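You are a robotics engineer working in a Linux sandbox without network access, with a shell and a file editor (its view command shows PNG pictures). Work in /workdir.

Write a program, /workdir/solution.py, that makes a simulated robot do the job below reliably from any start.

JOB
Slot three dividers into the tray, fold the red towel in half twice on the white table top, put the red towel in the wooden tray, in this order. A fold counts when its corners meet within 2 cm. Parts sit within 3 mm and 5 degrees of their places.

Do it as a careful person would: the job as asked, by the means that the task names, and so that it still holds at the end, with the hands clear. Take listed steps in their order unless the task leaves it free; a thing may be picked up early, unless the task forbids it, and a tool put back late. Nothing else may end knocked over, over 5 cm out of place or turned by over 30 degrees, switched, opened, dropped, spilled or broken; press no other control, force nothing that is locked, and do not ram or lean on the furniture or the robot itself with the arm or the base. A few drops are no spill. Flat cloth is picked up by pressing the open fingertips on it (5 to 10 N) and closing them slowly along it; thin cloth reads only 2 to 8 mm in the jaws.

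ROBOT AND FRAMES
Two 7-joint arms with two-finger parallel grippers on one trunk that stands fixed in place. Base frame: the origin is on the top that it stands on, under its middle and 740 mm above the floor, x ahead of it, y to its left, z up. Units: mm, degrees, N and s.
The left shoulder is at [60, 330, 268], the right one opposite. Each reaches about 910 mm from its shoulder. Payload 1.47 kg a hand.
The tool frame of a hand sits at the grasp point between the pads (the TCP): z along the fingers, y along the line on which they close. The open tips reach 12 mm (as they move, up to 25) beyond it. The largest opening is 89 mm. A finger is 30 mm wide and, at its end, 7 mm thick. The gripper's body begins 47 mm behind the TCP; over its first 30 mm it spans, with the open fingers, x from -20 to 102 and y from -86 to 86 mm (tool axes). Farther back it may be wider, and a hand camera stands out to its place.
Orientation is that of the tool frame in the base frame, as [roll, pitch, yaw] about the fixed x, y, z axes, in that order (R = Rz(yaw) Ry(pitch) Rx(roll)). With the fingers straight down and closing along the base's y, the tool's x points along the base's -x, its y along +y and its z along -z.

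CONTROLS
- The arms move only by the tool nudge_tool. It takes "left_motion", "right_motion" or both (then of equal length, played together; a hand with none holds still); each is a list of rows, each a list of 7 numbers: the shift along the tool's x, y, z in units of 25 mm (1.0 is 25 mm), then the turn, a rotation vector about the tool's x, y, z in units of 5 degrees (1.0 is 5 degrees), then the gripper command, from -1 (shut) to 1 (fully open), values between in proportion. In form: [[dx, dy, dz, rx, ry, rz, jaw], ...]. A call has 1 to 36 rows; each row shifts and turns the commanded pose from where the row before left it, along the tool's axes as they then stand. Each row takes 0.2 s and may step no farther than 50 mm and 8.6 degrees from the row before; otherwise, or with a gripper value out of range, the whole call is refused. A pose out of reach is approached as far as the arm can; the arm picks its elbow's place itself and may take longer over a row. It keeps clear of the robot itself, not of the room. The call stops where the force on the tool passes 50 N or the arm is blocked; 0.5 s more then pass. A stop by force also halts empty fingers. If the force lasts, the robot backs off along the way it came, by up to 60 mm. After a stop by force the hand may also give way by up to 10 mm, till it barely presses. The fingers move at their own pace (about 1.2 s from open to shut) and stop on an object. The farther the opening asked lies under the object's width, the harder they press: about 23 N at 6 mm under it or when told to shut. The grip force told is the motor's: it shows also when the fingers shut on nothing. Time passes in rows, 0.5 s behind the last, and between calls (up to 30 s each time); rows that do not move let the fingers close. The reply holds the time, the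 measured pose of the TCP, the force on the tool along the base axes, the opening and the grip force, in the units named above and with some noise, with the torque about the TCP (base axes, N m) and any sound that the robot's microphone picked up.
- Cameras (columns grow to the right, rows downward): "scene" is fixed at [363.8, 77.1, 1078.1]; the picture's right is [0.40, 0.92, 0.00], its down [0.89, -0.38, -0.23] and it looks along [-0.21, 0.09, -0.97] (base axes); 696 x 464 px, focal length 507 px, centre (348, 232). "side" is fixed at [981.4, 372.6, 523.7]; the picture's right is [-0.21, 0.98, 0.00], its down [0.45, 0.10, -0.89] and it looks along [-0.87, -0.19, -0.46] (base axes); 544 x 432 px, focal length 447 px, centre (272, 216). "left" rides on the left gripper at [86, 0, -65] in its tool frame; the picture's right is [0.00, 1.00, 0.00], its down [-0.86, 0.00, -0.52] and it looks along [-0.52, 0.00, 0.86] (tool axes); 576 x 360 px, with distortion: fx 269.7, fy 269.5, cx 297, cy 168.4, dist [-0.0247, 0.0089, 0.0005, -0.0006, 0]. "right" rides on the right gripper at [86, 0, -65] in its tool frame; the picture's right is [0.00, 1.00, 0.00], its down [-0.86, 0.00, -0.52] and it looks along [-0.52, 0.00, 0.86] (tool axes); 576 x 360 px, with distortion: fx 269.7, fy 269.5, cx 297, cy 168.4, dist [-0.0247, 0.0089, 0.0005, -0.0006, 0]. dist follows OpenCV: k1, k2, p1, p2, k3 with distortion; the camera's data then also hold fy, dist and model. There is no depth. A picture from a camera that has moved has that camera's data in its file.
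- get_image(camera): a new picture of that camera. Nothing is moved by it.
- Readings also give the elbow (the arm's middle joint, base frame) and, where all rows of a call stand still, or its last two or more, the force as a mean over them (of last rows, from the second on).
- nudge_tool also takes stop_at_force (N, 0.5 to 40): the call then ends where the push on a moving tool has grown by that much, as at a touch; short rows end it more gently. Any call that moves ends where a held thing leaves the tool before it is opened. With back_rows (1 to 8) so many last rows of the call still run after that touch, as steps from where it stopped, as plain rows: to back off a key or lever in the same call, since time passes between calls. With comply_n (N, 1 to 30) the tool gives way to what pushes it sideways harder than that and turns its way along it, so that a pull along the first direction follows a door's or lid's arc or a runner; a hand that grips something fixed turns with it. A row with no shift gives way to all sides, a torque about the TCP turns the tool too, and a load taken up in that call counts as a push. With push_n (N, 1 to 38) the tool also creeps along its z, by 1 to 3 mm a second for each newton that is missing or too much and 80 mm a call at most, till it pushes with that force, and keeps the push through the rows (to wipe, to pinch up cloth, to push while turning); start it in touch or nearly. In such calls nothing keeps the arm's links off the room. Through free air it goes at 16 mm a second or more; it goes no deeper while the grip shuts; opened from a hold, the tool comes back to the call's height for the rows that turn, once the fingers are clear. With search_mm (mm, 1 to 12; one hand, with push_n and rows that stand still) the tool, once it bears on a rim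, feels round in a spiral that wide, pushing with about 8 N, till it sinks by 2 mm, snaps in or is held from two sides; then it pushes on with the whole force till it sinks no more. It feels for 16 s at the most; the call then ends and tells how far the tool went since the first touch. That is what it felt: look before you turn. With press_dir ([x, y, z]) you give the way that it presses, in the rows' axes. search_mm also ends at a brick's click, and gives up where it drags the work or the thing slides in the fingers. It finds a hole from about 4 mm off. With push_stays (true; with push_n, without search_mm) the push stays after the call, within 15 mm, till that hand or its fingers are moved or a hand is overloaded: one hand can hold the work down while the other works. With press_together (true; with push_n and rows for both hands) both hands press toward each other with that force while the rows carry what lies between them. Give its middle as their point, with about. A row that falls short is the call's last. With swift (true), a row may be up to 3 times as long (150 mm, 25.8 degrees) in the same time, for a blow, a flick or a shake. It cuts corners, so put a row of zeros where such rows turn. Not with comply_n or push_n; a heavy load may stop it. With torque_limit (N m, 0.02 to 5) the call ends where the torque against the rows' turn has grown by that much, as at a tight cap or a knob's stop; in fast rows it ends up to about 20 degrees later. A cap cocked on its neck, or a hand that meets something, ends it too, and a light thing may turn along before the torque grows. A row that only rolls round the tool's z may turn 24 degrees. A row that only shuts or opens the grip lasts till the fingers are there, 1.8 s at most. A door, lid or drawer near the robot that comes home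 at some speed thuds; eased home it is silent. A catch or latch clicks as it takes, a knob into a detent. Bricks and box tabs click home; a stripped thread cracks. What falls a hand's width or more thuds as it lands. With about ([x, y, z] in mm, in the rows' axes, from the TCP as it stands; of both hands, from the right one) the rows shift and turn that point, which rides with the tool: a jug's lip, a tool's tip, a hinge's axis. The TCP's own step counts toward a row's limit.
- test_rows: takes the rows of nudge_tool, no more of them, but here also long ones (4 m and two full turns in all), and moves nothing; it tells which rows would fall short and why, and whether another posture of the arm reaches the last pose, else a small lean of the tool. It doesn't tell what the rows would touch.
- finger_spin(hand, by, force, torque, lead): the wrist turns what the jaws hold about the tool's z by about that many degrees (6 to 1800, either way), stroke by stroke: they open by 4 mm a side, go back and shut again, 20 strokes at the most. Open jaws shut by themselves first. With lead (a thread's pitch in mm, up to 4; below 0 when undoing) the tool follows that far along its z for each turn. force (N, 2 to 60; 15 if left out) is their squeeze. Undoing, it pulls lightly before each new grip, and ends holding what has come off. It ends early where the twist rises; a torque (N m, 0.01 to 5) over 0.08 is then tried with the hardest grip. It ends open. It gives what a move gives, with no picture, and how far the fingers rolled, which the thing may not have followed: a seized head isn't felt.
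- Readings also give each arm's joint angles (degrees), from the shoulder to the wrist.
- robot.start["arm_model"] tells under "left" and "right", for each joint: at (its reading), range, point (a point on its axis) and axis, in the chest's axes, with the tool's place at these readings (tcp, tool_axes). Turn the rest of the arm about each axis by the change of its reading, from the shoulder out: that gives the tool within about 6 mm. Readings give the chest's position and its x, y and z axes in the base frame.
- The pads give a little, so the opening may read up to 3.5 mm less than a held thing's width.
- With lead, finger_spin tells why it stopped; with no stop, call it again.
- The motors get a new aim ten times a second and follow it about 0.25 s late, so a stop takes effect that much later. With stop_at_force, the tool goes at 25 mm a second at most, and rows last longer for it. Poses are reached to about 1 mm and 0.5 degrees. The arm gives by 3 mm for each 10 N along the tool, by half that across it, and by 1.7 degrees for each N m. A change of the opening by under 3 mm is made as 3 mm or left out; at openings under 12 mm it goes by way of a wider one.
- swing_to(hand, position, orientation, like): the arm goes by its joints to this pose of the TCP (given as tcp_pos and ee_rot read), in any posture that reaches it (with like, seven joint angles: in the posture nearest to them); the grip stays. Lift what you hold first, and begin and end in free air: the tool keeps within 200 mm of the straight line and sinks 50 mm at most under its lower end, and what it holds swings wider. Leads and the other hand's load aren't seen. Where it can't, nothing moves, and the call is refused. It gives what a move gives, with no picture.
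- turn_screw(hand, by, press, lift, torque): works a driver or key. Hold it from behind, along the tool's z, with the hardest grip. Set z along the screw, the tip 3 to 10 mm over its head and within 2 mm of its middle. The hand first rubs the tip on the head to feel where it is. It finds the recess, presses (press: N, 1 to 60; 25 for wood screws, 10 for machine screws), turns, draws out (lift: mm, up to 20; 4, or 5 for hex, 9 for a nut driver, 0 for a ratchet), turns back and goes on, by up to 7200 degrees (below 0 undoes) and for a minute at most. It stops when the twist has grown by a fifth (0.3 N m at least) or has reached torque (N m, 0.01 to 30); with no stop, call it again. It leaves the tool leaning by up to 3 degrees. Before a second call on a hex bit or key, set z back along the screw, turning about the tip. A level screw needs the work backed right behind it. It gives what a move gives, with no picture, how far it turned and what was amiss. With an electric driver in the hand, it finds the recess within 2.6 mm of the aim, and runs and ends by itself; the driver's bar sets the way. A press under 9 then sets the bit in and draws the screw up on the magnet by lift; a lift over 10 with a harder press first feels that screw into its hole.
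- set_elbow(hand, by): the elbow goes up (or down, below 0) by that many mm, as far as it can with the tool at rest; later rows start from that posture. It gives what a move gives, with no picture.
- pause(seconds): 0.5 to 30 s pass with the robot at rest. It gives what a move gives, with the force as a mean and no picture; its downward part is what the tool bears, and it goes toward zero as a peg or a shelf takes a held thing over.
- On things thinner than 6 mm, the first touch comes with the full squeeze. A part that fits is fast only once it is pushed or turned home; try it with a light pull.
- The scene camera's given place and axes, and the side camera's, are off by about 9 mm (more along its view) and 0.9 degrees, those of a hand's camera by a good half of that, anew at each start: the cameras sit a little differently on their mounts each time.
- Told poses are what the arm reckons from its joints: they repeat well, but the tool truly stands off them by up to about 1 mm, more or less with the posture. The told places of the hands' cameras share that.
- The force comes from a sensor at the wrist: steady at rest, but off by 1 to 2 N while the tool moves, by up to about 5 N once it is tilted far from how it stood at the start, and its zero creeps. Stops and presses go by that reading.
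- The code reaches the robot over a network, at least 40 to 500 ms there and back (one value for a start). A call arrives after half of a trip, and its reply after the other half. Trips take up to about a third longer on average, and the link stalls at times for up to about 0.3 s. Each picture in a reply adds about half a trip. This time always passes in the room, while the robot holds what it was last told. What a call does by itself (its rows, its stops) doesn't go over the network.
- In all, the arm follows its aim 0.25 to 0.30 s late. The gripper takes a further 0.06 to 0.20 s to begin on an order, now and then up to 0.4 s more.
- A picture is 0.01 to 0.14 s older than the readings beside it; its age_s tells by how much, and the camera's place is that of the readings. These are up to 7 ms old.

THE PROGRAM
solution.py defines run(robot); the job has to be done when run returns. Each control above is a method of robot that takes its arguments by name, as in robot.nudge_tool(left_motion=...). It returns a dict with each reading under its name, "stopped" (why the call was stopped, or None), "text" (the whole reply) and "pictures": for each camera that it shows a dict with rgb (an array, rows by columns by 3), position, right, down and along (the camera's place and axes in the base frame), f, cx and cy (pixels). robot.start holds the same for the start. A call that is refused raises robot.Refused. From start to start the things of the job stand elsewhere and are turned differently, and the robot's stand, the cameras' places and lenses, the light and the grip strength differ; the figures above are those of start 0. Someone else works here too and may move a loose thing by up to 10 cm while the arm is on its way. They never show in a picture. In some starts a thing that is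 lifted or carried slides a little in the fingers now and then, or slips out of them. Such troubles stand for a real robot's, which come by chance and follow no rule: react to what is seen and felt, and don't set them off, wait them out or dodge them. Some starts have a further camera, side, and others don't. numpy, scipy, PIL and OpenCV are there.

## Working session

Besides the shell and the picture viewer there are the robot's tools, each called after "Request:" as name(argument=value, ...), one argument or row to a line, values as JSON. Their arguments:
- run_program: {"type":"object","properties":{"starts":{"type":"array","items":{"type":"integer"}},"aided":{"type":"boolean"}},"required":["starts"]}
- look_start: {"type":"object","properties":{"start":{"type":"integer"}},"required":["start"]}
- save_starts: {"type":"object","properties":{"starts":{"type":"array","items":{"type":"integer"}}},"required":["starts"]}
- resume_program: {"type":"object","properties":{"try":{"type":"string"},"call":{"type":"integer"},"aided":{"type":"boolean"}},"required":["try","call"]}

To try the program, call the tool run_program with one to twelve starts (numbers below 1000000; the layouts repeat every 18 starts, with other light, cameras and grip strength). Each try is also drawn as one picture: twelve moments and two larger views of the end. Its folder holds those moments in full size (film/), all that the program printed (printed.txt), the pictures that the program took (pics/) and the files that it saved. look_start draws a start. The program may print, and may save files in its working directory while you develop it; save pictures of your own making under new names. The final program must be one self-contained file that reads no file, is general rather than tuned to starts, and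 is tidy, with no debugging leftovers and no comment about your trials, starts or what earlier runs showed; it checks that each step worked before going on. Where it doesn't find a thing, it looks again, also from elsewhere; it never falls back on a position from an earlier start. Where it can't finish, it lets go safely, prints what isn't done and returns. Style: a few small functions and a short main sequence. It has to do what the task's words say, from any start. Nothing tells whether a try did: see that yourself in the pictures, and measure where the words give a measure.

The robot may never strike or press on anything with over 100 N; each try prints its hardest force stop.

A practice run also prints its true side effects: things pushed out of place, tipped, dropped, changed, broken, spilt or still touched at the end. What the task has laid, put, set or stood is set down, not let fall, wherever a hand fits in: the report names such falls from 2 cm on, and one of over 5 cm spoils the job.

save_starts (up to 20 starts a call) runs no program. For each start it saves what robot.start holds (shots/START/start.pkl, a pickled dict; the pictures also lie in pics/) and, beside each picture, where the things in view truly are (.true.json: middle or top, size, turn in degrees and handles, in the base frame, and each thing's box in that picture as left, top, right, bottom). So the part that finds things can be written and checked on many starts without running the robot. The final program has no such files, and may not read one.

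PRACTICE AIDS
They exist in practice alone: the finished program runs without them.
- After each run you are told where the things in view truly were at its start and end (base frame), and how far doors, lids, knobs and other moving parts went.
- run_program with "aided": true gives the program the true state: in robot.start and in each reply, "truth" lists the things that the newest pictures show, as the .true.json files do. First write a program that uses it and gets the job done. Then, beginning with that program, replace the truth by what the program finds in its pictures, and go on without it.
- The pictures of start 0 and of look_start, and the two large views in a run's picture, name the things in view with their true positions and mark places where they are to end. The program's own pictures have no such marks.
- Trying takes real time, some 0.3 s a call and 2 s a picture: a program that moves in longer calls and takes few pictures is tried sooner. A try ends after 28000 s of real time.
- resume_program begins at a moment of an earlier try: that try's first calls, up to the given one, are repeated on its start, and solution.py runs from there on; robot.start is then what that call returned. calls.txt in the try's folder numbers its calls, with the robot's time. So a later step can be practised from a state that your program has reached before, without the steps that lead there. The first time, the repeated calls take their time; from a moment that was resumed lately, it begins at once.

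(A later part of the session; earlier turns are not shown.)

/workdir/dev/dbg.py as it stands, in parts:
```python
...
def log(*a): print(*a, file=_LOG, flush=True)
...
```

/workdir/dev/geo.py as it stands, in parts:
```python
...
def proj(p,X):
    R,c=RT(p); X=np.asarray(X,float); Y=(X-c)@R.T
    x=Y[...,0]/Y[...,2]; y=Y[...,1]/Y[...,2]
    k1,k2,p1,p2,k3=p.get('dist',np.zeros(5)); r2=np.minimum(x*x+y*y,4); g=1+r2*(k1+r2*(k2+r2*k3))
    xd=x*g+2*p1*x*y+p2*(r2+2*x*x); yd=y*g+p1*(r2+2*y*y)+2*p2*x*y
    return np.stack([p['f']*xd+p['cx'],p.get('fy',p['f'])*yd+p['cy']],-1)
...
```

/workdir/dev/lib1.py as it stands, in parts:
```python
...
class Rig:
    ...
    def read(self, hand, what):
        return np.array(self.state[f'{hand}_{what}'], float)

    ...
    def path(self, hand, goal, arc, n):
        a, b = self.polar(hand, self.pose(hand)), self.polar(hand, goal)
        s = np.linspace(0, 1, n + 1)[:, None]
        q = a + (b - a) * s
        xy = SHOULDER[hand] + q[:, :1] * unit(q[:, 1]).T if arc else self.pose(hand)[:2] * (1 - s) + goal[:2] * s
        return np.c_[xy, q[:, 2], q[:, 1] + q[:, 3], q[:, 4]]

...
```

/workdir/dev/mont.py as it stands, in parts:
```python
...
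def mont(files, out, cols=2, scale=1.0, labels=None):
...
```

View /workdir/view/a.png

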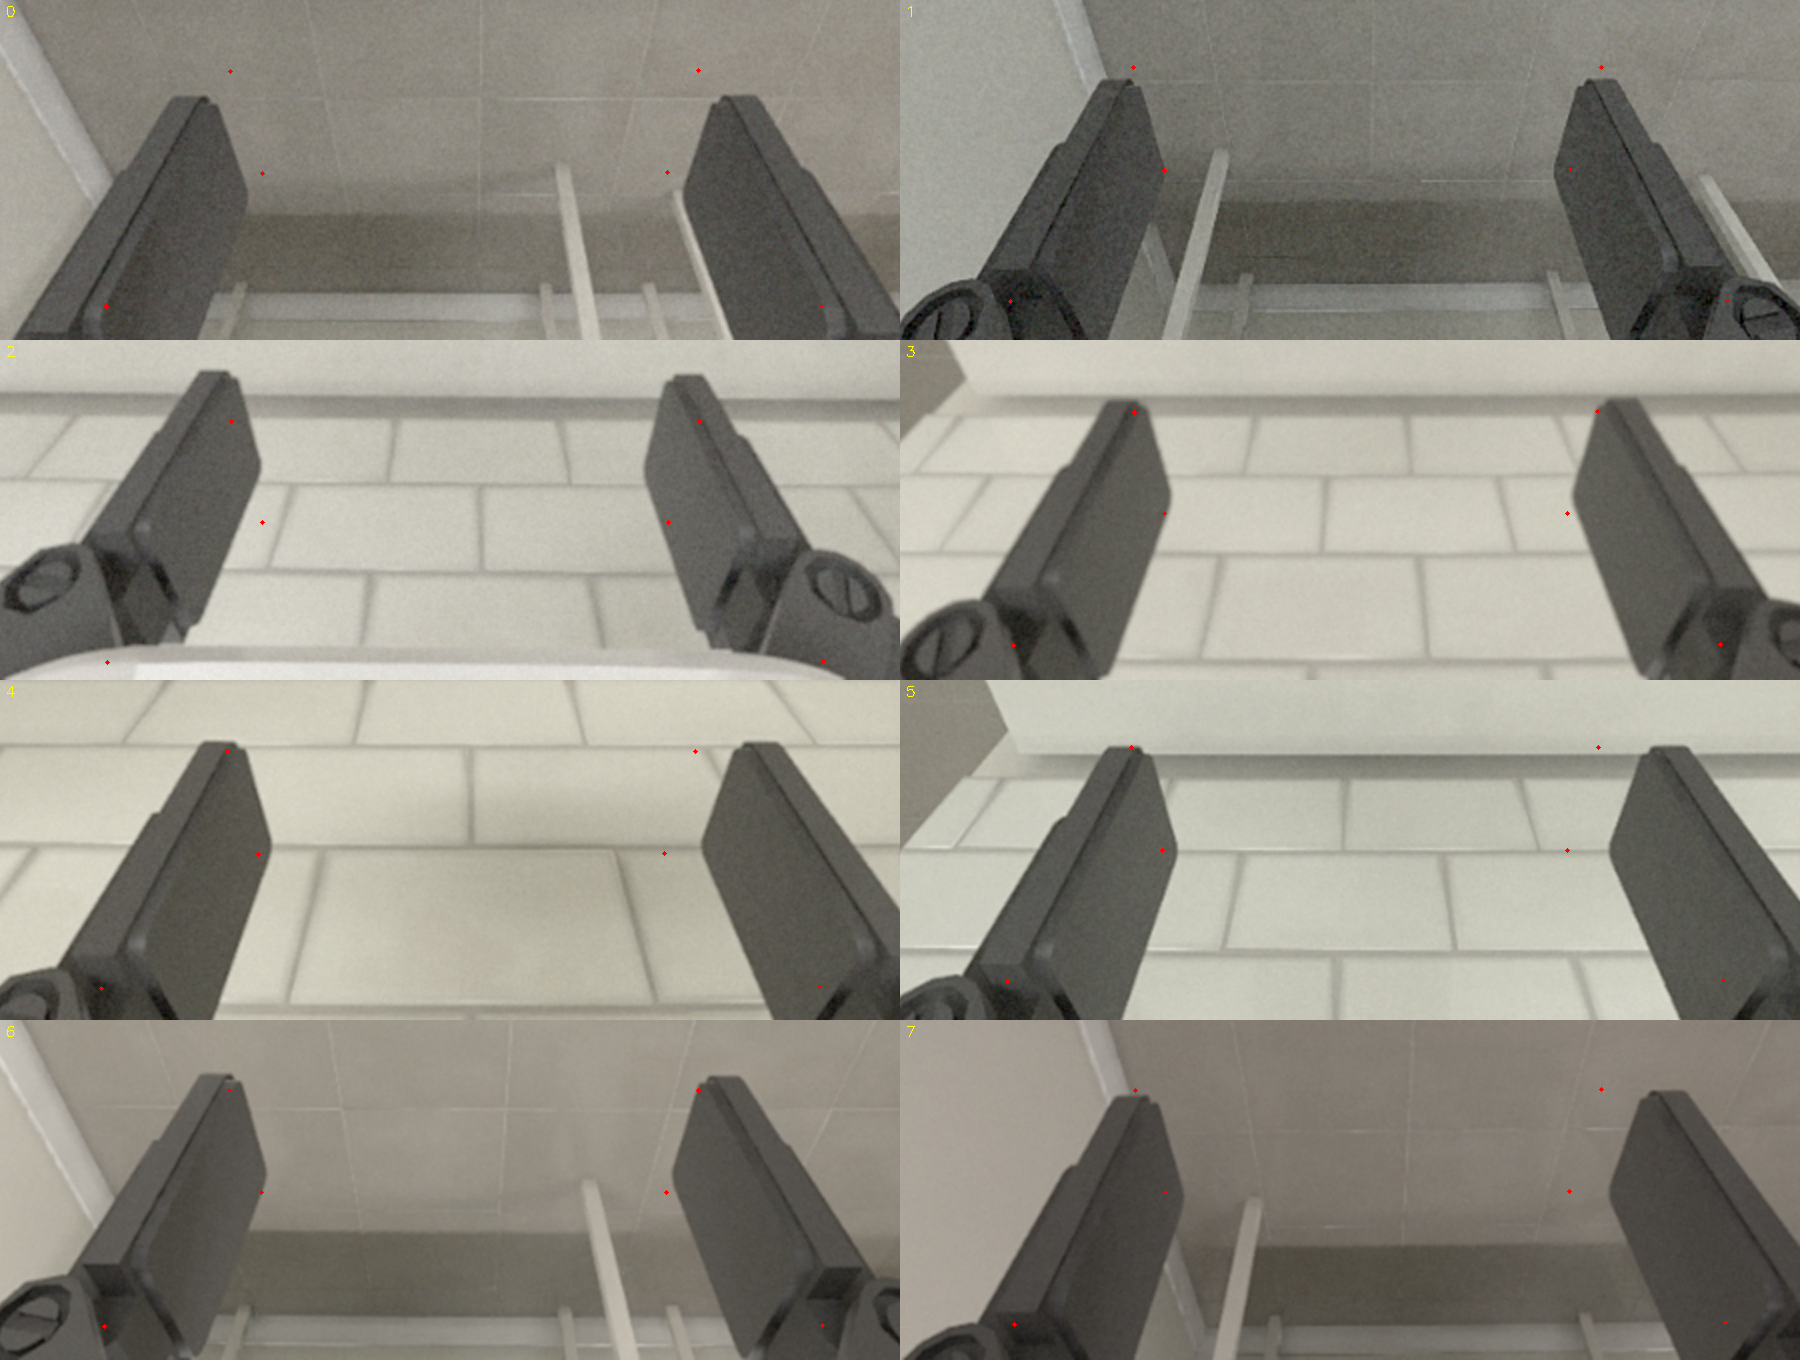

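```bash
cd /workdir; cat > dev/t2.py <<'E'
import sys; sys.path.insert(0,'/workdir/dev')
from geo import *; from mont import mont
from scipy.spatial.transform import Rotation
from scipy.optimize import least_squares
from scipy.ndimage import map_coordinates
np.set_printoptions(precision=2)
R0=np.array([[0,1,0],[-.856,0,-.517],[-.517,0,.856]]); R0[1:]/=np.linalg.norm(R0[1])
def cam(p,m):
    R=R0@Rotation.from_rotvec(m[3:],degrees=True).as_matrix().T
    return {**p,'position':np.array([86.2,0,-64.2])+m[:3],'right':R[0],'down':R[1],'along':R[2]}
def segs(g,w):
    xb,zt,zf,yo,yt,xf=g
    h=w/2
    S=np.array([[[xb,h,-22],[xb,h,8]],[[-10,h,zt],[10,h,zt]],[[xf,h+2.5,zf],[xf,h+5.5,zf]],[[xf,h+yo,9],[xf,h+yo,0]],[[xf,h+yt,-9],[xf,h+yt,-22]]])
    return np.r_[S,(S*[1,-1,1])[:,::-1]]
def pts(S):
    P=[];D=[]
    for (a,b),n in zip(S,[24,14,5,10,14]*2):
        P+=list(a+(b-a)*np.linspace(0,1,n)[:,None]); D+=[(b-a)/np.linalg.norm(b-a)]*n
    return np.array(P),np.array(D)
def find(p,gray,P,D,reach):
    u=proj(p,P); t=proj(p,P+D*.5)-u; t/=np.linalg.norm(t,axis=1)[:,None]; n=np.c_[t[:,1],-t[:,0]]
    s=np.arange(-reach,reach+.01,.25); Q=u[:,None]+n[:,None]*s[:,None]
    I=map_coordinates(gray,[Q[...,1],Q[...,0]],order=3,mode='nearest',prefilter=False); G=np.gradient(I,axis=1)*-1
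    k=G[:,1:-1].argmax(1)+1; r=np.arange(len(k)); a,b,c=G[r,k-1],G[r,k],G[r,k+1]
    off=s[k]+.25*np.clip((a-c)/(2*(a-2*b+c)-1e-9),-1,1)
    ok=(u[:,1]<356)&(b>1)
    return u+n*off[:,None],n,ok,b
data=[]
g=np.array([-14.5,11,12,7,8.5,15.])
for s in range(18):
  S=pickle.load(open(f'shots/{s}/start.pkl','rb'))
  for h in ('left','right'):
    p=S['pictures'][h]; gray=cv2.GaussianBlur(p['rgb'].astype(np.float32).mean(2),(0,0),.6); w=S[h+'_gripper_width']
    P,D=pts(segs(g,88.8))
    best=None
    c=cam(p,np.zeros(6)); u=proj(c,P); t=proj(c,P+D*.5)-u; t/=np.linalg.norm(t,axis=1)[:,None]; n=np.c_[t[:,1],-t[:,0]]
    L=np.log(gray+5)
    def score(m):
        u=proj(cam(p,m),P); a,b=u+4*n,u-4*n
        return np.minimum(map_coordinates(L,b.T[::-1],order=1,mode='nearest')-map_coordinates(L,a.T[::-1],order=1,mode='nearest'),.4).sum()
    m=max((np.r_[R0.T@[a,b,c],0,0,0] for a in range(-12,13,2) for b in range(-12,13,2) for c in (-8,-4,0,4,8)),key=score)
    data.append([p,gray,m,s,h,w])
def fit(d,g,reach):
    p,gray,m=d[:3]; P,D=pts(segs(g,88.8)); U,n,ok,b=find(cam(p,m),gray,P,D,reach)
    f=lambda m: np.r_[(((proj(cam(p,m),P)-U)*n).sum(1))*ok,m[3:]*.3]
    r=least_squares(f,m,loss='soft_l1',f_scale=.3); d[2]=r.x; return U,n,ok,r.fun[:-3]
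for it,reach in enumerate((7,4,3,2.5,2.5)):
    obs=[fit(d,g,reach) for d in data]
    def F(x):
        P,D=pts(segs(x[:6],88.8)); M=x[6:].reshape(-1,6)
        return np.concatenate([np.r_[((proj(cam(d[0],m),P)-U)*n).sum(1)*ok,m[3:]*.3,m[:3]*.04] for d,m,(U,n,ok,_) in zip(data,M,obs)]+[[(x[5]-15)*3]])
    from scipy.sparse import lil_matrix
    N=len(obs[0][0])+6; J=lil_matrix((N*len(data)+1,6+6*len(data)),dtype=int); J[:,:6]=1
    for i in range(len(data)): J[i*N:(i+1)*N,6+6*i:12+6*i]=1
    r=least_squares(F,np.r_[g,np.ravel([d[2] for d in data])],loss='soft_l1',f_scale=.3,jac_sparsity=J,x_scale='jac',max_nfev=60,tr_options=dict(atol=1e-10,btol=1e-10)); g=r.x[:6]
    for d,m in zip(data,r.x[6:].reshape(-1,6)): d[2]=m
    print(g,np.median(np.abs(r.fun)))
M=np.array([d[2] for d in data]); print('mean',M.mean(0),'std',M.std(0))
for d,o in zip(data,obs): print(d[3],d[4],d[5],d[2],np.sqrt(np.mean(o[3]**2)).round(2),o[2].sum())
print(np.round(np.mean([o[3] for o in obs],0),2))
ims=[]
for d in data[:8]:
    im=d[0]['rgb'][:,:,::-1].astype(float); im=np.clip(255*(im/np.percentile(im,85))**.6*.8,0,255).astype(np.uint8)
    im=cv2.resize(im,None,fx=2,fy=2,interpolation=cv2.INTER_CUBIC)
    for u in (proj(cam(d[0],d[2]),pts(segs(g,88.8))[0])+.5)*2-.5: cv2.circle(im,tuple(u.round().astype(int).tolist()),1,(0,0,255),-1)
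    ims.append(im[380:,130:1030])
mont(ims,'view/a.png',2)
pickle.dump({(d[3],d[4]):d[2] for d in data},open('dev/mounts.pkl','wb'))
E
time python3 dev/t2.py
```

```text
[-17.13  16.18  13.42   6.03   6.95  15.01] 0.0
[-17.97   6.39   3.41   5.7    6.63  15.04] 0.0
[-19.78  13.18   8.61   4.4    5.16  15.02] 0.0
[-20.1   11.45   6.16   4.22   4.94  15.02] 0.0
[-19.96  11.14   5.82   4.23   4.9   15.04] 0.0
mean [-7.85 -1.58 -0.59 -0.07 -0.53  0.59] std [ 8.45 11.2   5.75  1.33  2.6   3.64]
0 left 88.8 [ 0.4   2.92 -3.12  0.41  1.3   2.18] 0.58 42
0 right 88.8 [ -0.19 -12.47  -4.82   0.07   0.48   0.02] 0.54 32
1 left 88.9 [-18.57   1.91 -13.89   2.91   4.44   5.8 ] 0.43 26
1 right 88.9 [-20.01  10.49  -2.79  -0.47   0.27   0.12] 0.34 33
2 left 88.7 [-4.92 11.04  2.    0.17 -1.32 -0.08] 0.54 50
2 right 88.7 [-16.11  11.07   0.45   1.    -1.83  -0.17] 0.31 37
3 left 88.8 [-16.17  10.98   3.11  -0.13   0.44  -0.39] 0.26 12
3 right 88.8 [ -0.37  -0.66 -10.62  -0.27  -0.63  -7.7 ] 0.62 47
4 left 88.8 [-11.29 -17.43   6.13  -2.3    1.47  -2.13] 0.63 39
4 right 88.8 [-17.85  -1.98 -14.55   2.11   4.65   4.48] 0.59 35
5 left 89.0 [  4.46 -12.48  -2.35  -0.6   -2.42  -0.62] 0.41 39
5 right 89.0 [-17.4  -15.81  -3.24  -1.39  -1.92  -1.98] 0.39 41
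6 left 88.9 [-16.36  25.4   -2.23   1.3   -1.56   6.73] 0.49 44
6 right 88.9 [-13.56  -9.89  -1.82  -0.9   -1.16   2.63] 0.33 33
7 left 88.7 [-3.17 -3.75 -5.4  -1.01  0.28  0.61] 0.37 15
7 right 88.7 [ -5.55 -13.25   2.07  -0.57   1.84  -1.02] 0.73 39
8 left 88.8 [-10.37   2.24  -0.72  -0.32  -0.01  -2.66] 0.49 40
8 right 88.8 [-0.1  -7.79 -0.59 -0.03 -0.04  2.31] 0.49 29
9 left 88.8 [-17.38   7.5    1.48  -0.95  -3.06  -0.32] 0.47 24
9 right 88.8 [-16.41 -10.8   -0.18   0.12  -0.67   0.27] 0.35 27
10 left 88.8 [ 1.99 10.99  1.48 -2.28  0.31  2.94] 0.09 14
10 right 88.8 [  2.99 -19.42   0.98   0.24  -0.95  -3.93] 0.36 34
11 left 88.8 [ -2.84 -11.23  -7.02  -0.16   0.02   0.29] 0.77 42
11 right 88.8 [-12.74   4.09   7.02  -1.4   -2.58  -3.63] 0.75 57
12 left 88.7 [ -9.16 -10.33   6.75  -0.28  -0.61   0.  ] 0.51 38
12 right 88.7 [ -7.61 -18.93  -5.03  -1.28  -1.57  -2.69] 0.4 41
13 left 88.8 [-12.4    9.42   3.89  -0.69  -2.16   1.19] 0.61 31
13 right 88.8 [ 13.97   2.61  10.8    4.16 -12.1    5.59] 0.54 46
14 left 88.9 [-8.16 14.91 -3.4   0.63 -0.8   0.76] 0.47 56
14 right 88.9 [-16.31  15.5    8.62   0.36   0.62  13.87] 0.46 38
15 left 88.8 [ -8.58 -11.74  -8.03  -0.62  -0.84  -0.1 ] 0.67 52
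15 right 88.8 [-9.76 -1.79  5.73  1.47  0.54  3.06] 0.46 18
16 left 88.8 [-1.2  -2.24 -2.11 -1.57  2.99  0.64] 0.3 28
16 right 88.8 [-6.82 -9.68  3.69  1.36 -0.03 -2.14] 0.51 40
17 left 88.8 [-15.32   5.62   1.3   -0.03  -0.71  -3.39] 0.21 30
17 right 88.8 [ 10.16 -11.8    5.06  -1.64  -1.79   0.61] 0.57 47
[-0.02  0.06  0.12  0.1   0.06 -0.03 -0.09  0.06  0.05  0.06 -0.07  0.06 -0.08 -0.06  0.14  0.15  0.06 -0.05  0.1  -0.05  0.   -0.   -0.04 -0.02  0.4   0.03
 -0.19 -0.05 -0.06  0.09  0.14  0.12 -0.09 -0.11  0.16 -0.05 -0.01 -0.03 -0.05 -0.06 -0.05  0.17  0.08  0.    0.    0.67 -0.01 -0.28 -0.01 -0.02 -0.04 -0.02
 -0.   -0.13  0.12  0.03 -0.14 -0.04 -0.05  0.02  0.05  0.03  0.02  0.03  0.01 -0.06  0.03 -0.02 -0.01 -0.02 -0.02 -0.05  0.   -0.    0.01 -0.01  0.04  0.07
  0.09  0.05  0.04  0.05 -0.07 -0.04  0.02  0.1   0.12 -0.02 -0.13  0.12 -0.05 -0.04 -0.01 -0.07 -0.13 -0.03  0.21  0.04  0.02 -0.01  0.06 -0.05  0.32  0.
 -0.15  0.01  0.02 -0.03  0.   -0.    0.    0.15  0.28 -0.02 -0.1  -0.29 -0.12  0.31 -0.03 -0.05 -0.13  0.04 -0.03  0.01 -0.08 -0.02  0.07  0.04  0.02  0.01
 -0.05 -0.    0.04  0.09]
real	0m11.920s
user	0m11.894s
sys	0m0.175s
```

```bash
cd /workdir; sed -i 's/G=np.gradient(I,axis=1)\*-1/G=np.gradient(I,axis=1)/; s/a,b=u+4\*n,u-4\*n/a,b=u-4*n,u+4*n/; s/ok=(u\[:,1\]<356)&(b>1)/ok=(u[:,1]<356)\&(b>.5)/' dev/t2.py; time python3 dev/t2.py
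```

```text
[-14.24  11.81  13.46   8.75   9.73  13.61] 0.13821851101267146
[-12.92   9.67  11.18   8.72   9.69  15.  ] 0.13740770498857247
[-12.31  14.74  16.89   9.16  10.14  14.99] 0.14128175510997387
[-13.58  -8.6   -7.84   8.31   9.19  14.98] 0.12649776933532308
[-15.26  -5.4   -6.52   6.47   6.93  14.99] 0.06093615709865263
mean [ -1.51   0.12 -17.03  -0.05  -0.15  -0.04] std [3.57 3.02 4.64 0.3  0.47 0.32]
0 left 88.8 [-1.35  0.72 -9.42  0.18 -0.56  0.31] 0.83 86
0 right 88.8 [  5.21   0.19 -20.51  -0.33  -0.46  -0.29] 0.85 93
1 left 88.9 [ -1.31   2.45 -27.56   0.19  -0.32  -0.43] 1.05 98
1 right 88.9 [ -0.98  -0.72 -20.77   0.18  -0.05   0.32] 1.16 95
2 left 88.7 [ -5.67  -4.27 -13.6    0.16  -0.52   0.01] 0.85 92
2 right 88.7 [ -5.56  -4.58 -13.2    0.41  -0.26   0.38] 0.85 92
3 left 88.8 [ -2.4   -1.46 -19.48   0.03  -0.35  -0.28] 0.84 93
3 right 88.8 [ -3.37  -5.56 -13.74  -0.04  -0.24   0.62] 0.81 92
4 left 88.8 [ -4.04  -1.49 -11.26  -0.41  -0.62  -0.23] 0.89 93
4 right 88.8 [ -0.87   2.29 -19.11  -0.37   0.17  -0.  ] 0.87 95
5 left 89.0 [ -8.09   4.47 -15.15  -0.23  -0.5    0.31] 0.8 92
5 right 89.0 [ -2.57   3.94 -15.06  -0.03   0.25   0.45] 0.81 95
6 left 88.9 [  0.56  -2.84 -18.73   0.43   0.18  -0.07] 0.99 102
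6 right 88.9 [ -3.28   2.51 -19.83  -0.06  -1.06  -0.45] 1.13 104
7 left 88.7 [ -6.65  -2.09 -14.7    0.53  -1.41   0.41] 1.05 104
7 right 88.7 [  0.19   0.49 -19.76   0.54   1.15   0.08] 0.95 104
8 left 88.8 [ 10.17  -2.3  -21.97  -0.23  -0.24  -0.07] 0.84 94
8 right 88.8 [ -0.93  -0.36 -19.41  -0.26   0.32   0.36] 0.9 93
9 left 88.8 [ -1.96  -0.38 -18.44   0.23   0.37  -0.1 ] 0.85 93
9 right 88.8 [  0.98   1.03 -16.55   0.37   0.14  -0.21] 0.94 95
10 left 88.8 [ -6.85   2.62 -14.68   0.01  -0.18  -0.41] 0.88 92
10 right 88.8 [ -4.47   2.03 -10.22  -0.11  -0.14  -0.3 ] 0.98 98
11 left 88.8 [  2.96  -0.64 -28.81  -0.43   0.41   0.11] 1.0 101
11 right 88.8 [ -4.31  -3.49 -14.77  -0.21   0.07   0.17] 1.11 105
12 left 88.7 [ -0.57   0.21 -11.51  -0.61  -0.55  -0.17] 1.14 104
12 right 88.7 [  2.6    3.22 -18.76  -0.52  -0.11  -0.16] 0.8 92
13 left 88.8 [  2.64  -2.54 -16.72  -0.01  -0.08  -0.39] 0.85 96
13 right 88.8 [ -0.57   5.94 -11.3   -0.32  -0.06  -0.1 ] 0.84 103
14 left 88.9 [  3.44  -2.13 -17.18   0.03   0.19   0.29] 0.84 92
14 right 88.9 [ -2.13   2.1  -12.36  -0.36  -0.09  -0.78] 0.9 92
15 left 88.8 [ -4.66   8.52 -16.25  -0.2    0.66   0.51] 0.67 103
15 right 88.8 [ -1.92   0.94 -20.25   0.14   0.    -0.25] 1.15 98
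16 left 88.8 [ -3.91  -2.49 -13.08   0.15  -0.35  -0.37] 0.88 96
16 right 88.8 [ -1.2   -0.22 -16.28   0.01  -0.45   0.01] 0.93 95
17 left 88.8 [ -2.96  -3.61 -14.57  -0.23   0.04  -0.28] 0.88 96
17 right 88.8 [ -0.37   1.73 -27.93  -0.57  -0.8   -0.27] 0.9 94
[ 0.68  0.68  0.64  0.64  0.67  0.69  0.71  0.69  0.71  0.98  1.54  2.58  3.11  0.82  0.18  0.18  0.09  0.03  0.03  0.23  0.1   0.05  0.17  0.15  0.03  0.02
  0.05  0.09  0.14  0.18  0.19  0.2   0.23  0.24  0.27  0.29  0.31  0.37 -1.18 -1.19 -1.21 -1.26 -1.32  0.03  0.    0.01  0.02  0.03 -0.12 -0.29 -0.18  0.02
 -0.19  0.77  0.64  0.8   0.78  0.78  0.79  0.77  0.79  0.8   0.8   0.8   0.78  0.79  0.78 -0.02  0.12  0.08 -0.    0.08 -0.    0.05  0.04  0.13 -0.14  0.71
  3.22  2.79  1.76  1.18  0.93  0.87  0.86  0.81  0.82  0.89  0.78  0.79  0.69  0.28  0.27  0.26  0.25  0.24  0.23  0.22  0.23  0.22  0.2   0.18  0.18  0.17
  0.16 -1.51 -1.44 -1.43 -1.3  -1.31 -0.11 -0.05 -0.02 -0.12 -0.26 -0.09  0.07 -0.   -0.04  0.03  0.85  0.86  0.85  0.85  0.83  0.82  0.81  0.8   0.78  0.75
  0.73  0.7   0.7   0.71]
real	0m9.995s
user	0m10.067s
sys	0m0.120s
```

```bash
cd /workdir; sed -i 's/\[\[(x\[5\]-15)\*3\]\]/[[(x[5]-15)*30+0*x[2],(x[2]-12)*30]]/; s/N\*len(data)+1,/N*len(data)+2,/' dev/t2.py; time python3 dev/t2.py
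```

```text
[-12.89  10.42  12.     8.73   9.7   15.  ] 0.13901565388071208
[-12.61  10.15  12.     8.94   9.91  15.  ] 0.1412905587704169
[-12.59  10.16  12.     8.95   9.93  15.  ] 0.14042989662571126
[-12.6   10.17  12.     8.94   9.92  15.  ] 0.13995244484861702
[-12.61  10.18  12.     8.94   9.92  15.  ] 0.14052982324827834
mean [ 1.14 -0.09 -1.72 -0.12 -0.01 -0.11] std [2.86 1.96 5.14 0.51 0.81 0.52]
0 left 88.8 [ 1.15  0.13  5.81 -0.   -0.27  0.12] 0.21 116
0 right 88.8 [ 5.89  0.01 -7.74 -0.39  1.32 -0.34] 0.35 134
1 left 88.9 [  1.52   1.27 -12.    -0.16  -0.4   -0.79] 0.26 134
1 right 88.9 [ 2.23 -0.56 -4.85  0.24 -0.28  0.36] 0.43 134
2 left 88.7 [-2.1  -3.03  2.8   0.53 -1.16  0.47] 0.36 132
2 right 88.7 [-1.89 -2.89  3.33  0.92 -1.    0.99] 0.38 130
3 left 88.8 [ 0.25 -1.02 -4.06  0.16 -0.26 -0.14] 0.15 127
3 right 88.8 [-0.41 -3.44  1.71  0.61 -0.24  1.34] 0.41 130
4 left 88.8 [-0.76 -0.97  5.04 -0.25 -1.1  -0.05] 0.16 128
4 right 88.8 [ 1.56  1.4  -4.06 -0.65  0.49 -0.29] 0.2 134
5 left 89.0 [-4.64  3.41  1.15 -0.56 -1.1  -0.07] 0.36 134
5 right 89.0 [ 0.31  2.28  0.43 -0.53  0.26 -0.11] 0.28 129
6 left 88.9 [ 3.09 -2.23 -3.57  0.6   0.44  0.14] 0.27 133
6 right 88.9 [-1.24  1.76 -5.22 -0.3  -0.41 -0.72] 0.37 134
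7 left 88.7 [-4.13 -2.85  0.56  0.27 -1.18  0.17] 0.39 134
7 right 88.7 [ 4.07 -0.43 -2.8   0.27  0.21 -0.22] 0.2 132
8 left 88.8 [  9.52  -1.18 -11.     0.1    2.59   0.27] 0.4 131
8 right 88.8 [ 1.47 -0.31 -4.27 -0.24  0.61  0.38] 0.1 134
9 left 88.8 [ 0.57 -0.34 -3.12  0.26  0.55 -0.1 ] 0.15 125
9 right 88.8 [ 3.23  0.61 -1.67  0.24  0.61 -0.36] 0.18 130
10 left 88.8 [-2.99  1.48  2.24 -0.35 -1.18 -0.81] 0.37 134
10 right 88.8 [-1.3   0.98  5.9  -0.44 -0.49 -0.66] 0.22 124
11 left 88.8 [  5.09  -0.87 -14.02  -0.5    0.87   0.05] 0.21 134
11 right 88.8 [-0.83 -2.42  1.64  0.1  -0.54  0.56] 0.33 131
12 left 88.7 [ 1.84 -0.23  3.61 -0.73 -0.19 -0.34] 0.15 125
12 right 88.7 [ 4.62  2.27 -4.31 -0.8   0.62 -0.47] 0.29 133
13 left 88.8 [ 4.04 -1.91 -3.16  0.2   1.24 -0.21] 0.58 129
13 right 88.8 [ 2.18  3.44  3.73 -1.07  0.25 -0.94] 0.46 123
14 left 88.9 [ 5.09 -1.45 -3.17  0.23  1.22  0.51] 0.22 128
14 right 88.9 [ 0.78  1.33  3.36 -0.58 -0.17 -1.07] 0.2 126
15 left 88.8 [-0.62  4.65  0.09 -1.37 -0.12 -0.84] 0.52 131
15 right 88.8 [ 1.48  1.16 -3.92  0.24 -0.51 -0.21] 0.38 134
16 left 88.8 [-0.68 -1.73  2.99  0.38 -0.7  -0.12] 0.22 129
16 right 88.8 [ 1.18 -0.02 -1.17  0.07 -0.11  0.08] 0.11 132
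17 left 88.8 [-0.09 -2.49  0.96  0.11  0.04  0.1 ] 0.26 122
17 right 88.8 [  1.73   1.02 -13.18  -0.78  -0.33  -0.48] 0.17 134
[-0.05 -0.02 -0.01 -0.02 -0.02 -0.05 -0.11 -0.1  -0.09 -0.08 -0.07 -0.09 -0.1  -0.07 -0.05 -0.02 -0.06 -0.05 -0.05 -0.01  0.01  0.02  0.01  0.15  0.14  0.03
  0.02  0.02  0.02  0.04  0.05  0.02  0.   -0.01 -0.04 -0.03 -0.03 -0.05  0.33 -0.1  -0.09 -0.12 -0.17 -0.07 -0.04 -0.04 -0.04 -0.04 -0.08 -0.05 -0.04 -0.05
 -0.04  0.09  0.08  0.05  0.04  0.04  0.02  0.02 -0.   -0.01 -0.04 -0.03 -0.05 -0.1  -0.09  0.16  0.01  0.04  0.01  0.03 -0.02  0.07 -0.03  0.01 -0.02 -0.
 -0.03  0.07  0.01  0.03  0.02 -0.01  0.03  0.02 -0.04 -0.04 -0.05  0.04  0.05 -0.01 -0.01  0.   -0.01  0.   -0.01  0.01  0.02  0.02  0.   -0.   -0.01 -0.
  0.07 -0.16 -0.17 -0.01 -0.05  0.3  -0.01 -0.01 -0.01 -0.    0.   -0.01 -0.   -0.02 -0.05 -0.01 -0.06 -0.06 -0.03 -0.02 -0.01  0.02  0.02  0.05  0.07  0.07
  0.09  0.08  0.1   0.13]
real	0m5.027s
user	0m5.135s
sys	0m0.088s
```

```bash
cd /workdir; python3 - <<'E'
s=open('dev/t2.py').read()
s=s.replace("""    xb,zt,zf,yo,yt,xf=g
""","""    xb,zt,zf,yo,yt,xf,yo2,yt2,yi=g
""").replace("[[xb,h,-22],[xb,h,8]]","[[xb,h+yi,-22],[xb,h,7]]").replace("[xf,h+yo,0]]","[xf,h+yo2,0]]").replace("[xf,h+yt,-22]","[xf,h+yt2,-20]").replace("[xf,h+yo,9]","[xf,h+yo,8]").replace("h+5.5,zf","h+4.5,zf").replace("h+2.5,zf","h+2,zf")
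s=s.replace("g=np.array([-14.5,11,12,7,8.5,15.])","g=np.array([-15,11.5,12,6.5,7.5,15.,6.5,7.5,0])").replace("x[:6],88.8","x[:9],88.8").replace("x[6:]","x[9:]").replace("r.x[:6]","r.x[:9]").replace("6+6*len","9+6*len").replace("J[:,:6]","J[:,:9]").replace("6+6*i:12+6*i","9+6*i:15+6*i")
s=s.replace("max_nfev=60","max_nfev=200").replace("for d,o in zip(data,obs)","for d,o in zip(data[:12],obs)")
open('dev/t2.py','w').write(s)
E
time python3 dev/t2.py
```

```text
[-12.73  10.26  12.     8.84   9.81  15.     8.85   9.88   0.01] 0.13956870753528727
[-12.25   9.88  12.     9.19  10.12  15.     9.17  10.17  -0.04] 0.1435731426780038
[-12.17   9.86  12.     9.24  10.16  15.     9.22  10.2   -0.06] 0.14355718334414075
[-12.13   9.83  12.     9.27  10.19  15.     9.24  10.23  -0.06] 0.1432265499204287
[-12.09   9.8   12.     9.3   10.21  15.     9.27  10.25  -0.07] 0.14399562531365168
mean [ 1.48 -0.1  -2.25 -0.12  0.09 -0.11] std [2.84 2.01 5.19 0.49 0.83 0.51]
0 left 88.8 [ 1.51 -0.02  5.3  -0.05 -0.18  0.07] 0.38 116
0 right 88.8 [ 6.21 -0.01 -8.32 -0.38  1.43 -0.35] 0.46 134
1 left 88.9 [  1.81   1.32 -12.56  -0.14  -0.27  -0.78] 0.4 134
1 right 88.9 [ 2.51 -0.81 -5.44  0.2  -0.12  0.25] 0.55 134
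2 left 88.7 [-1.75 -3.03  2.29  0.52 -1.06  0.47] 0.45 132
2 right 88.7 [-1.5  -2.91  2.88  0.9  -0.94  0.98] 0.5 131
3 left 88.8 [ 0.62 -1.04 -4.54  0.15 -0.2  -0.15] 0.35 128
3 right 88.8 [ 0.   -3.43  1.25  0.61 -0.2   1.35] 0.52 130
4 left 88.8 [-0.38 -0.98  4.56 -0.25 -1.02 -0.06] 0.35 128
4 right 88.8 [ 1.89  1.49 -4.6  -0.62  0.6  -0.26] 0.21 134
5 left 89.0 [-4.29  3.42  0.65 -0.55 -1.   -0.08] 0.4 134
5 right 89.0 [ 0.68  2.38 -0.05 -0.5   0.33 -0.08] 0.42 130
[-0.05  0.02  0.03  0.03  0.01 -0.05 -0.07 -0.07 -0.06 -0.06 -0.05 -0.06 -0.09 -0.06 -0.04 -0.02 -0.05 -0.06 -0.06 -0.03 -0.02 -0.   -0.03  0.01  0.19  0.03
 -0.   -0.01  0.    0.03  0.04  0.01 -0.01 -0.01 -0.03 -0.03 -0.04 -0.06  2.23  0.42 -0.26 -0.33 -0.31 -0.03 -0.04 -0.05 -0.05 -0.09 -0.08 -0.07 -0.07 -0.08
 -0.08 -0.01 -0.01 -0.02 -0.06 -0.02 -0.02 -0.03 -0.02 -0.01 -0.02 -0.02 -0.03 -0.01 -0.02  0.02 -0.    0.02 -0.01  0.01 -0.04  0.05  0.01 -0.02 -0.02 -0.02
 -0.05  0.05  0.02  0.05  0.04  0.03  0.06  0.05 -0.   -0.01 -0.01  0.06  0.04  0.01  0.01  0.01 -0.   -0.   -0.01  0.01  0.01 -0.   -0.02 -0.01 -0.03 -0.03
  0.12 -0.22 -0.26 -0.2   0.31  1.98 -0.04 -0.03 -0.04 -0.02 -0.01 -0.01 -0.01 -0.   -0.01 -0.04  0.01  0.02 -0.    0.01  0.03  0.    0.03  0.04  0.03  0.02
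  0.02 -0.01  0.03  0.03]
real	0m5.897s
user	0m5.999s
sys	0m0.096s
```

```bash
cd /workdir; cat > dev/t3.py <<'E'
exec(open('/workdir/dev/t2.py').read().split('def fit(')[0].replace("def segs(g,w):","def segs0(g,w):").replace("pts(segs(g,88.8))","pts(segs0(g,88.8))"))
h=44.4
G0=np.array([[[-15,h,-20],[-15,h,6]],[[-10,h,11.5],[10,h,11.5]],[[15,h+2.5,12],[15,h+4.5,12]],[[15,h+7,7],[15,h+7,0]],[[15,h+8,-9],[15,h+8,-18]]],float)
FREE=np.ones((5,2,3),bool); FREE[[0,3,4],:,2]=False; FREE[1,:,0]=False; FREE[2,:,1]=False
def segs(g,w=None):
    S=G0.copy(); S[FREE]+=g
    return np.r_[S,(S*[1,-1,1])[:,::-1]]
g=np.zeros(FREE.sum())
def fit(d,g,reach):
    p,gray,m=d[:3]; P,D=pts(segs(g)); U,n,ok,b=find(cam(p,m),gray,P,D,reach)
    f=lambda m: np.r_[(((proj(cam(p,m),P)-U)*n).sum(1))*ok,m[3:]*.5]
    r=least_squares(f,m,loss='soft_l1',f_scale=.3); d[2]=r.x; return U,n,ok,r.fun[:-3]
for it,reach in enumerate((7,4,3,2.5,2.5,2.5)):
    obs=[fit(d,g,reach) for d in data]
    W=[o[2]/np.sqrt(1+(o[3]/max(.3,2-.6*it))**2) for o in obs]
    k=len(g)
    def Fi(g,m,i):
        P,D=pts(segs(g)); U,n=obs[i][:2]
        return np.r_[((proj(cam(data[i][0],m),P)-U)*n).sum(1)*W[i]/.3,m[3:]/.3,m[:3]/3.5]
    for _ in range(4):
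        rows=[];res=[]
        for i,d in enumerate(data):
            f=Fi(g,d[2],i); J=np.zeros((len(f),k+6*len(data)))
            for j in range(k): J[:,j]=(Fi(g+1e-4*np.eye(k)[j],d[2],i)-f)/1e-4
            for j in range(6): J[:,k+6*i+j]=(Fi(g,d[2]+1e-4*np.eye(6)[j],i)-f)/1e-4
            rows.append(J);res.append(f)
        J=np.zeros((k,k+6*len(data))); J[:,:k]=np.eye(k)/1.5; rows.append(J); res.append(g/1.5)
        dx=np.linalg.lstsq(np.vstack(rows),-np.concatenate(res),rcond=None)[0]
        g=g+dx[:k]
        for d,m in zip(data,dx[k:].reshape(-1,6)): d[2]=d[2]+m
    print(np.median([np.abs(o[3]) for o in obs]))
print(segs(g)[:5].reshape(5,6))
M=np.array([d[2] for d in data]); print('mean',M.mean(0),'std',M.std(0))
obs=[fit(d,g,2.5) for d in data]
for d,o in zip(data[:12],obs): print(d[3],d[4],d[5],d[2],np.sqrt(np.mean(o[3]**2)).round(2),o[2].sum())
ims=[]
for d in data[:8]:
    im=d[0]['rgb'][:,:,::-1].astype(float); im=np.clip(255*(im/np.percentile(im,85))**.6*.8,0,255).astype(np.uint8)
    im=cv2.resize(im,None,fx=2,fy=2,interpolation=cv2.INTER_CUBIC)
    for u in (proj(cam(d[0],d[2]),pts(segs(g))[0])+.5)*2-.5: cv2.circle(im,tuple(u.round().astype(int).tolist()),1,(0,0,255),-1)
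    ims.append(im[380:,130:1030])
mont(ims,'view/a.png',2)
pickle.dump({(d[3],d[4]):d[2] for d in data},open('dev/mounts.pkl','wb'))
E
time python3 dev/t3.py
```

```text
0.20691901681689784
0.09487823957240259
0.08675267574564587
0.0788984885035291
0.07859963081371914
0.07865850263794376
[[-12.6   43.65 -20.   -12.63  43.69   6.  ]
 [-10.    43.73  11.2   10.    43.55  10.92]
 [ 16.87  46.9   10.46  16.78  48.9   10.57]
 [ 17.5   50.3    7.    17.53  50.27   0.  ]
 [ 10.06  56.77  -9.     9.93  56.92 -18.  ]]
mean [-0.52 -0.02  0.53 -0.1  -0.   -0.08] std [3.62 3.13 4.59 0.26 0.27 0.27]
0 left 88.8 [-0.5   0.5   7.81  0.1  -0.28  0.26] 0.16 115
0 right 88.8 [ 5.71  0.14 -3.34 -0.37 -0.02 -0.28] 0.25 134
1 left 88.9 [-0.34  2.3  -9.82  0.16 -0.2  -0.47] 0.19 134
1 right 88.9 [ 0.58 -1.2  -2.63  0.07 -0.28  0.14] 0.47 134
2 left 88.7 [-4.56 -4.77  3.91 -0.03 -0.39 -0.15] 0.1 132
2 right 88.7 [-4.26 -4.89  4.59  0.27 -0.33  0.29] 0.08 130
3 left 88.8 [-1.66 -1.53 -2.15  0.   -0.01 -0.31] 0.13 125
3 right 88.8 [-2.33 -5.64  3.74 -0.1  -0.09  0.59] 0.1 130
4 left 88.8 [-2.86 -1.46  6.38 -0.4  -0.61 -0.23] 0.09 128
4 right 88.8 [-0.06  2.27 -1.74 -0.38  0.46 -0.  ] 0.11 134
5 left 89.0 [-7.61  4.78  1.63 -0.06  0.2   0.38] 0.24 134
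5 right 89.0 [-1.48  3.9   2.53 -0.03  0.33  0.45] 0.08 130
real	0m10.147s
user	0m13.140s
sys	0m0.184s
```

View /workdir/view/a.png

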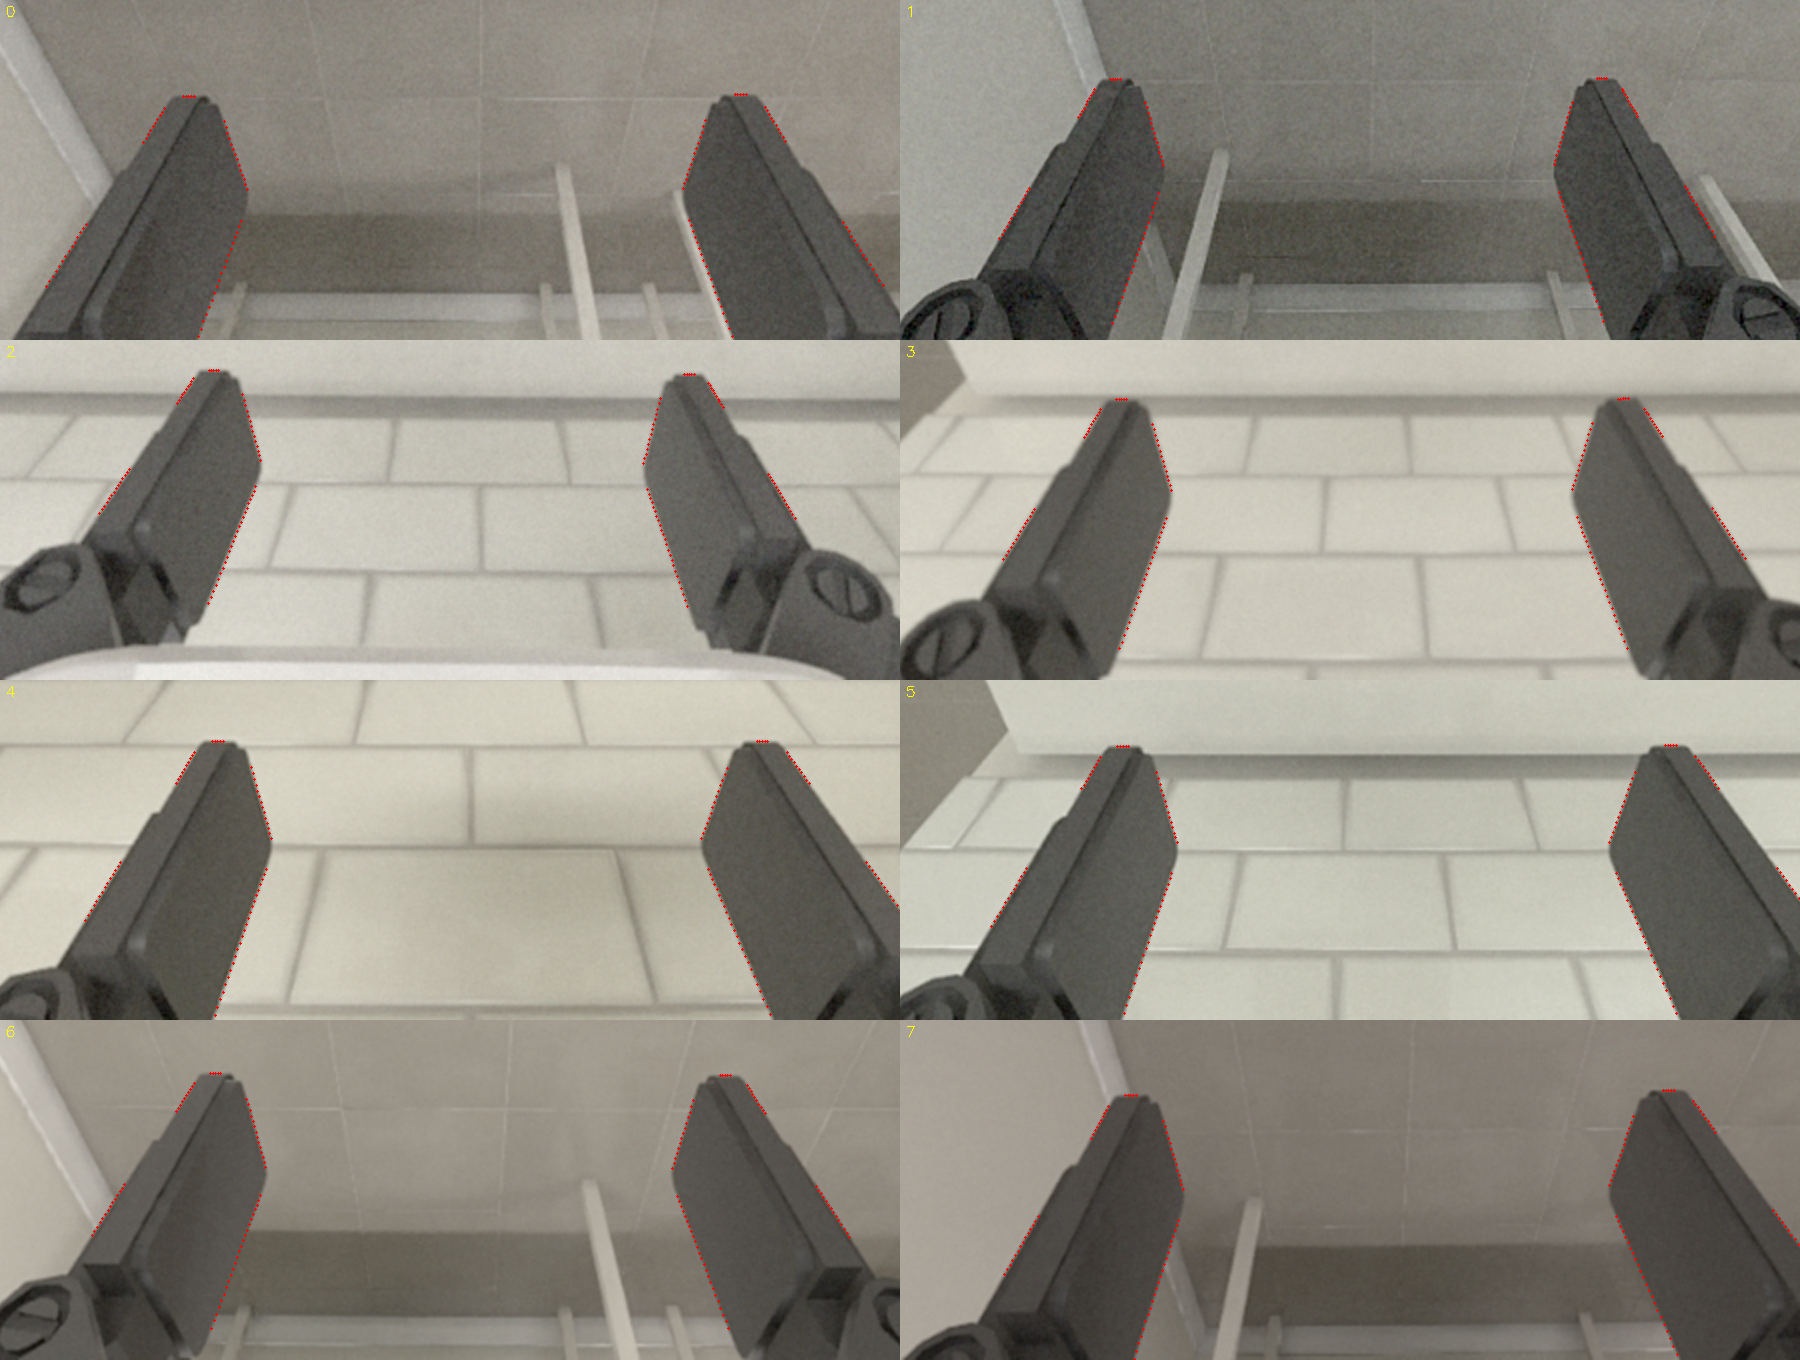

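```bash
cd /workdir; ls -d runs/006_* runs/007_*; ls runs/006_start0 runs/007_start2 2>/dev/null| grep snap | tr '\n' ' '; cat dev/e7.py
```

```text
runs/006_start0
runs/006_start1
runs/006_start10
runs/006_start13
runs/006_start16
runs/006_start17
runs/006_start2
runs/006_start3
runs/006_start4
runs/006_start6
runs/006_start8
runs/006_start9
runs/007_start0
runs/007_start1
runs/007_start13
runs/007_start14
runs/007_start16
runs/007_start17
runs/007_start2
runs/007_start3
runs/007_start7
runs/007_start8
snap_001_left_survey.pkl snap_002_right_survey.pkl snap_003_right_towel.pkl snap_004_left_tray.pkl snap_005_left_block.pkl snap_001_left_survey.pkl snap_002_right_survey.pkl snap_003_left_fingers.pkl snap_004_right_fingers.pkl snap_005_right_div0.pkl snap_006_right_held0.pkl snap_007_right_slot0.pkl snap_008_right_hover0.pkl snap_009_right_div1.pkl snap_010_right_held1.pkl snap_011_right_slot1.pkl snap_012_right_hover1.pkl snap_013_right_div2.pkl snap_014_right_held2.pkl snap_015_right_slot2.pkl snap_016_right_hover2.pkl snap_017_right_done.pkl def run(robot):
    g = Rig(robot)
    D = things(g, 'tray divider'); near, far = 'right', 'left'
    for h in HANDS:
        g.swing(h, g.view_pose(h, SHOULDER[h] + [340, 0], 520, 0, 10))
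    g.grip({near: 26, far: 26})
    g.swing(near, [150, 50, 90, 23, 0]); show(g)
    def test(p, h, z):
        P, R = g.read(near, 'tcp_pos'), g.axes(near); rows = []
        for q in ([150, 50, z], [*p[:2], z]):
            Q = attitude(h); q = np.array(q)
            rows.append(np.r_[R.T @ (q - P) / 25, Rotation.from_matrix(R.T @ Q).as_rotvec(degrees=True) / 5, -.45].tolist()); P, R = q, Q
        return robot.test_rows(right_motion=rows)['text'][28:130]
    for az, r, z, j1 in ((10, 470, 440, 45), (10, 470, 440, 80), (10, 470, 440, 130), (-45, 260, 540, 45)):
        pose = np.array([*(SHOULDER[far] + r * unit(az)), z, az, 0]); q = g.posture(far, pose); log(q)
        q[2] = q[0] - j1; q[0] = j1
        try: g.call('swing_to', hand=far, position=pose[:3].tolist(), orientation=Rotation.from_matrix(attitude(*pose[3:])).as_euler('xyz', degrees=True).tolist(), like=q.tolist())
        except robot.Refused as e: log(e)
        show(g)
        for z in (50, 85, 140):
            log(z, test(D[0]['centre'], 23, z))
```

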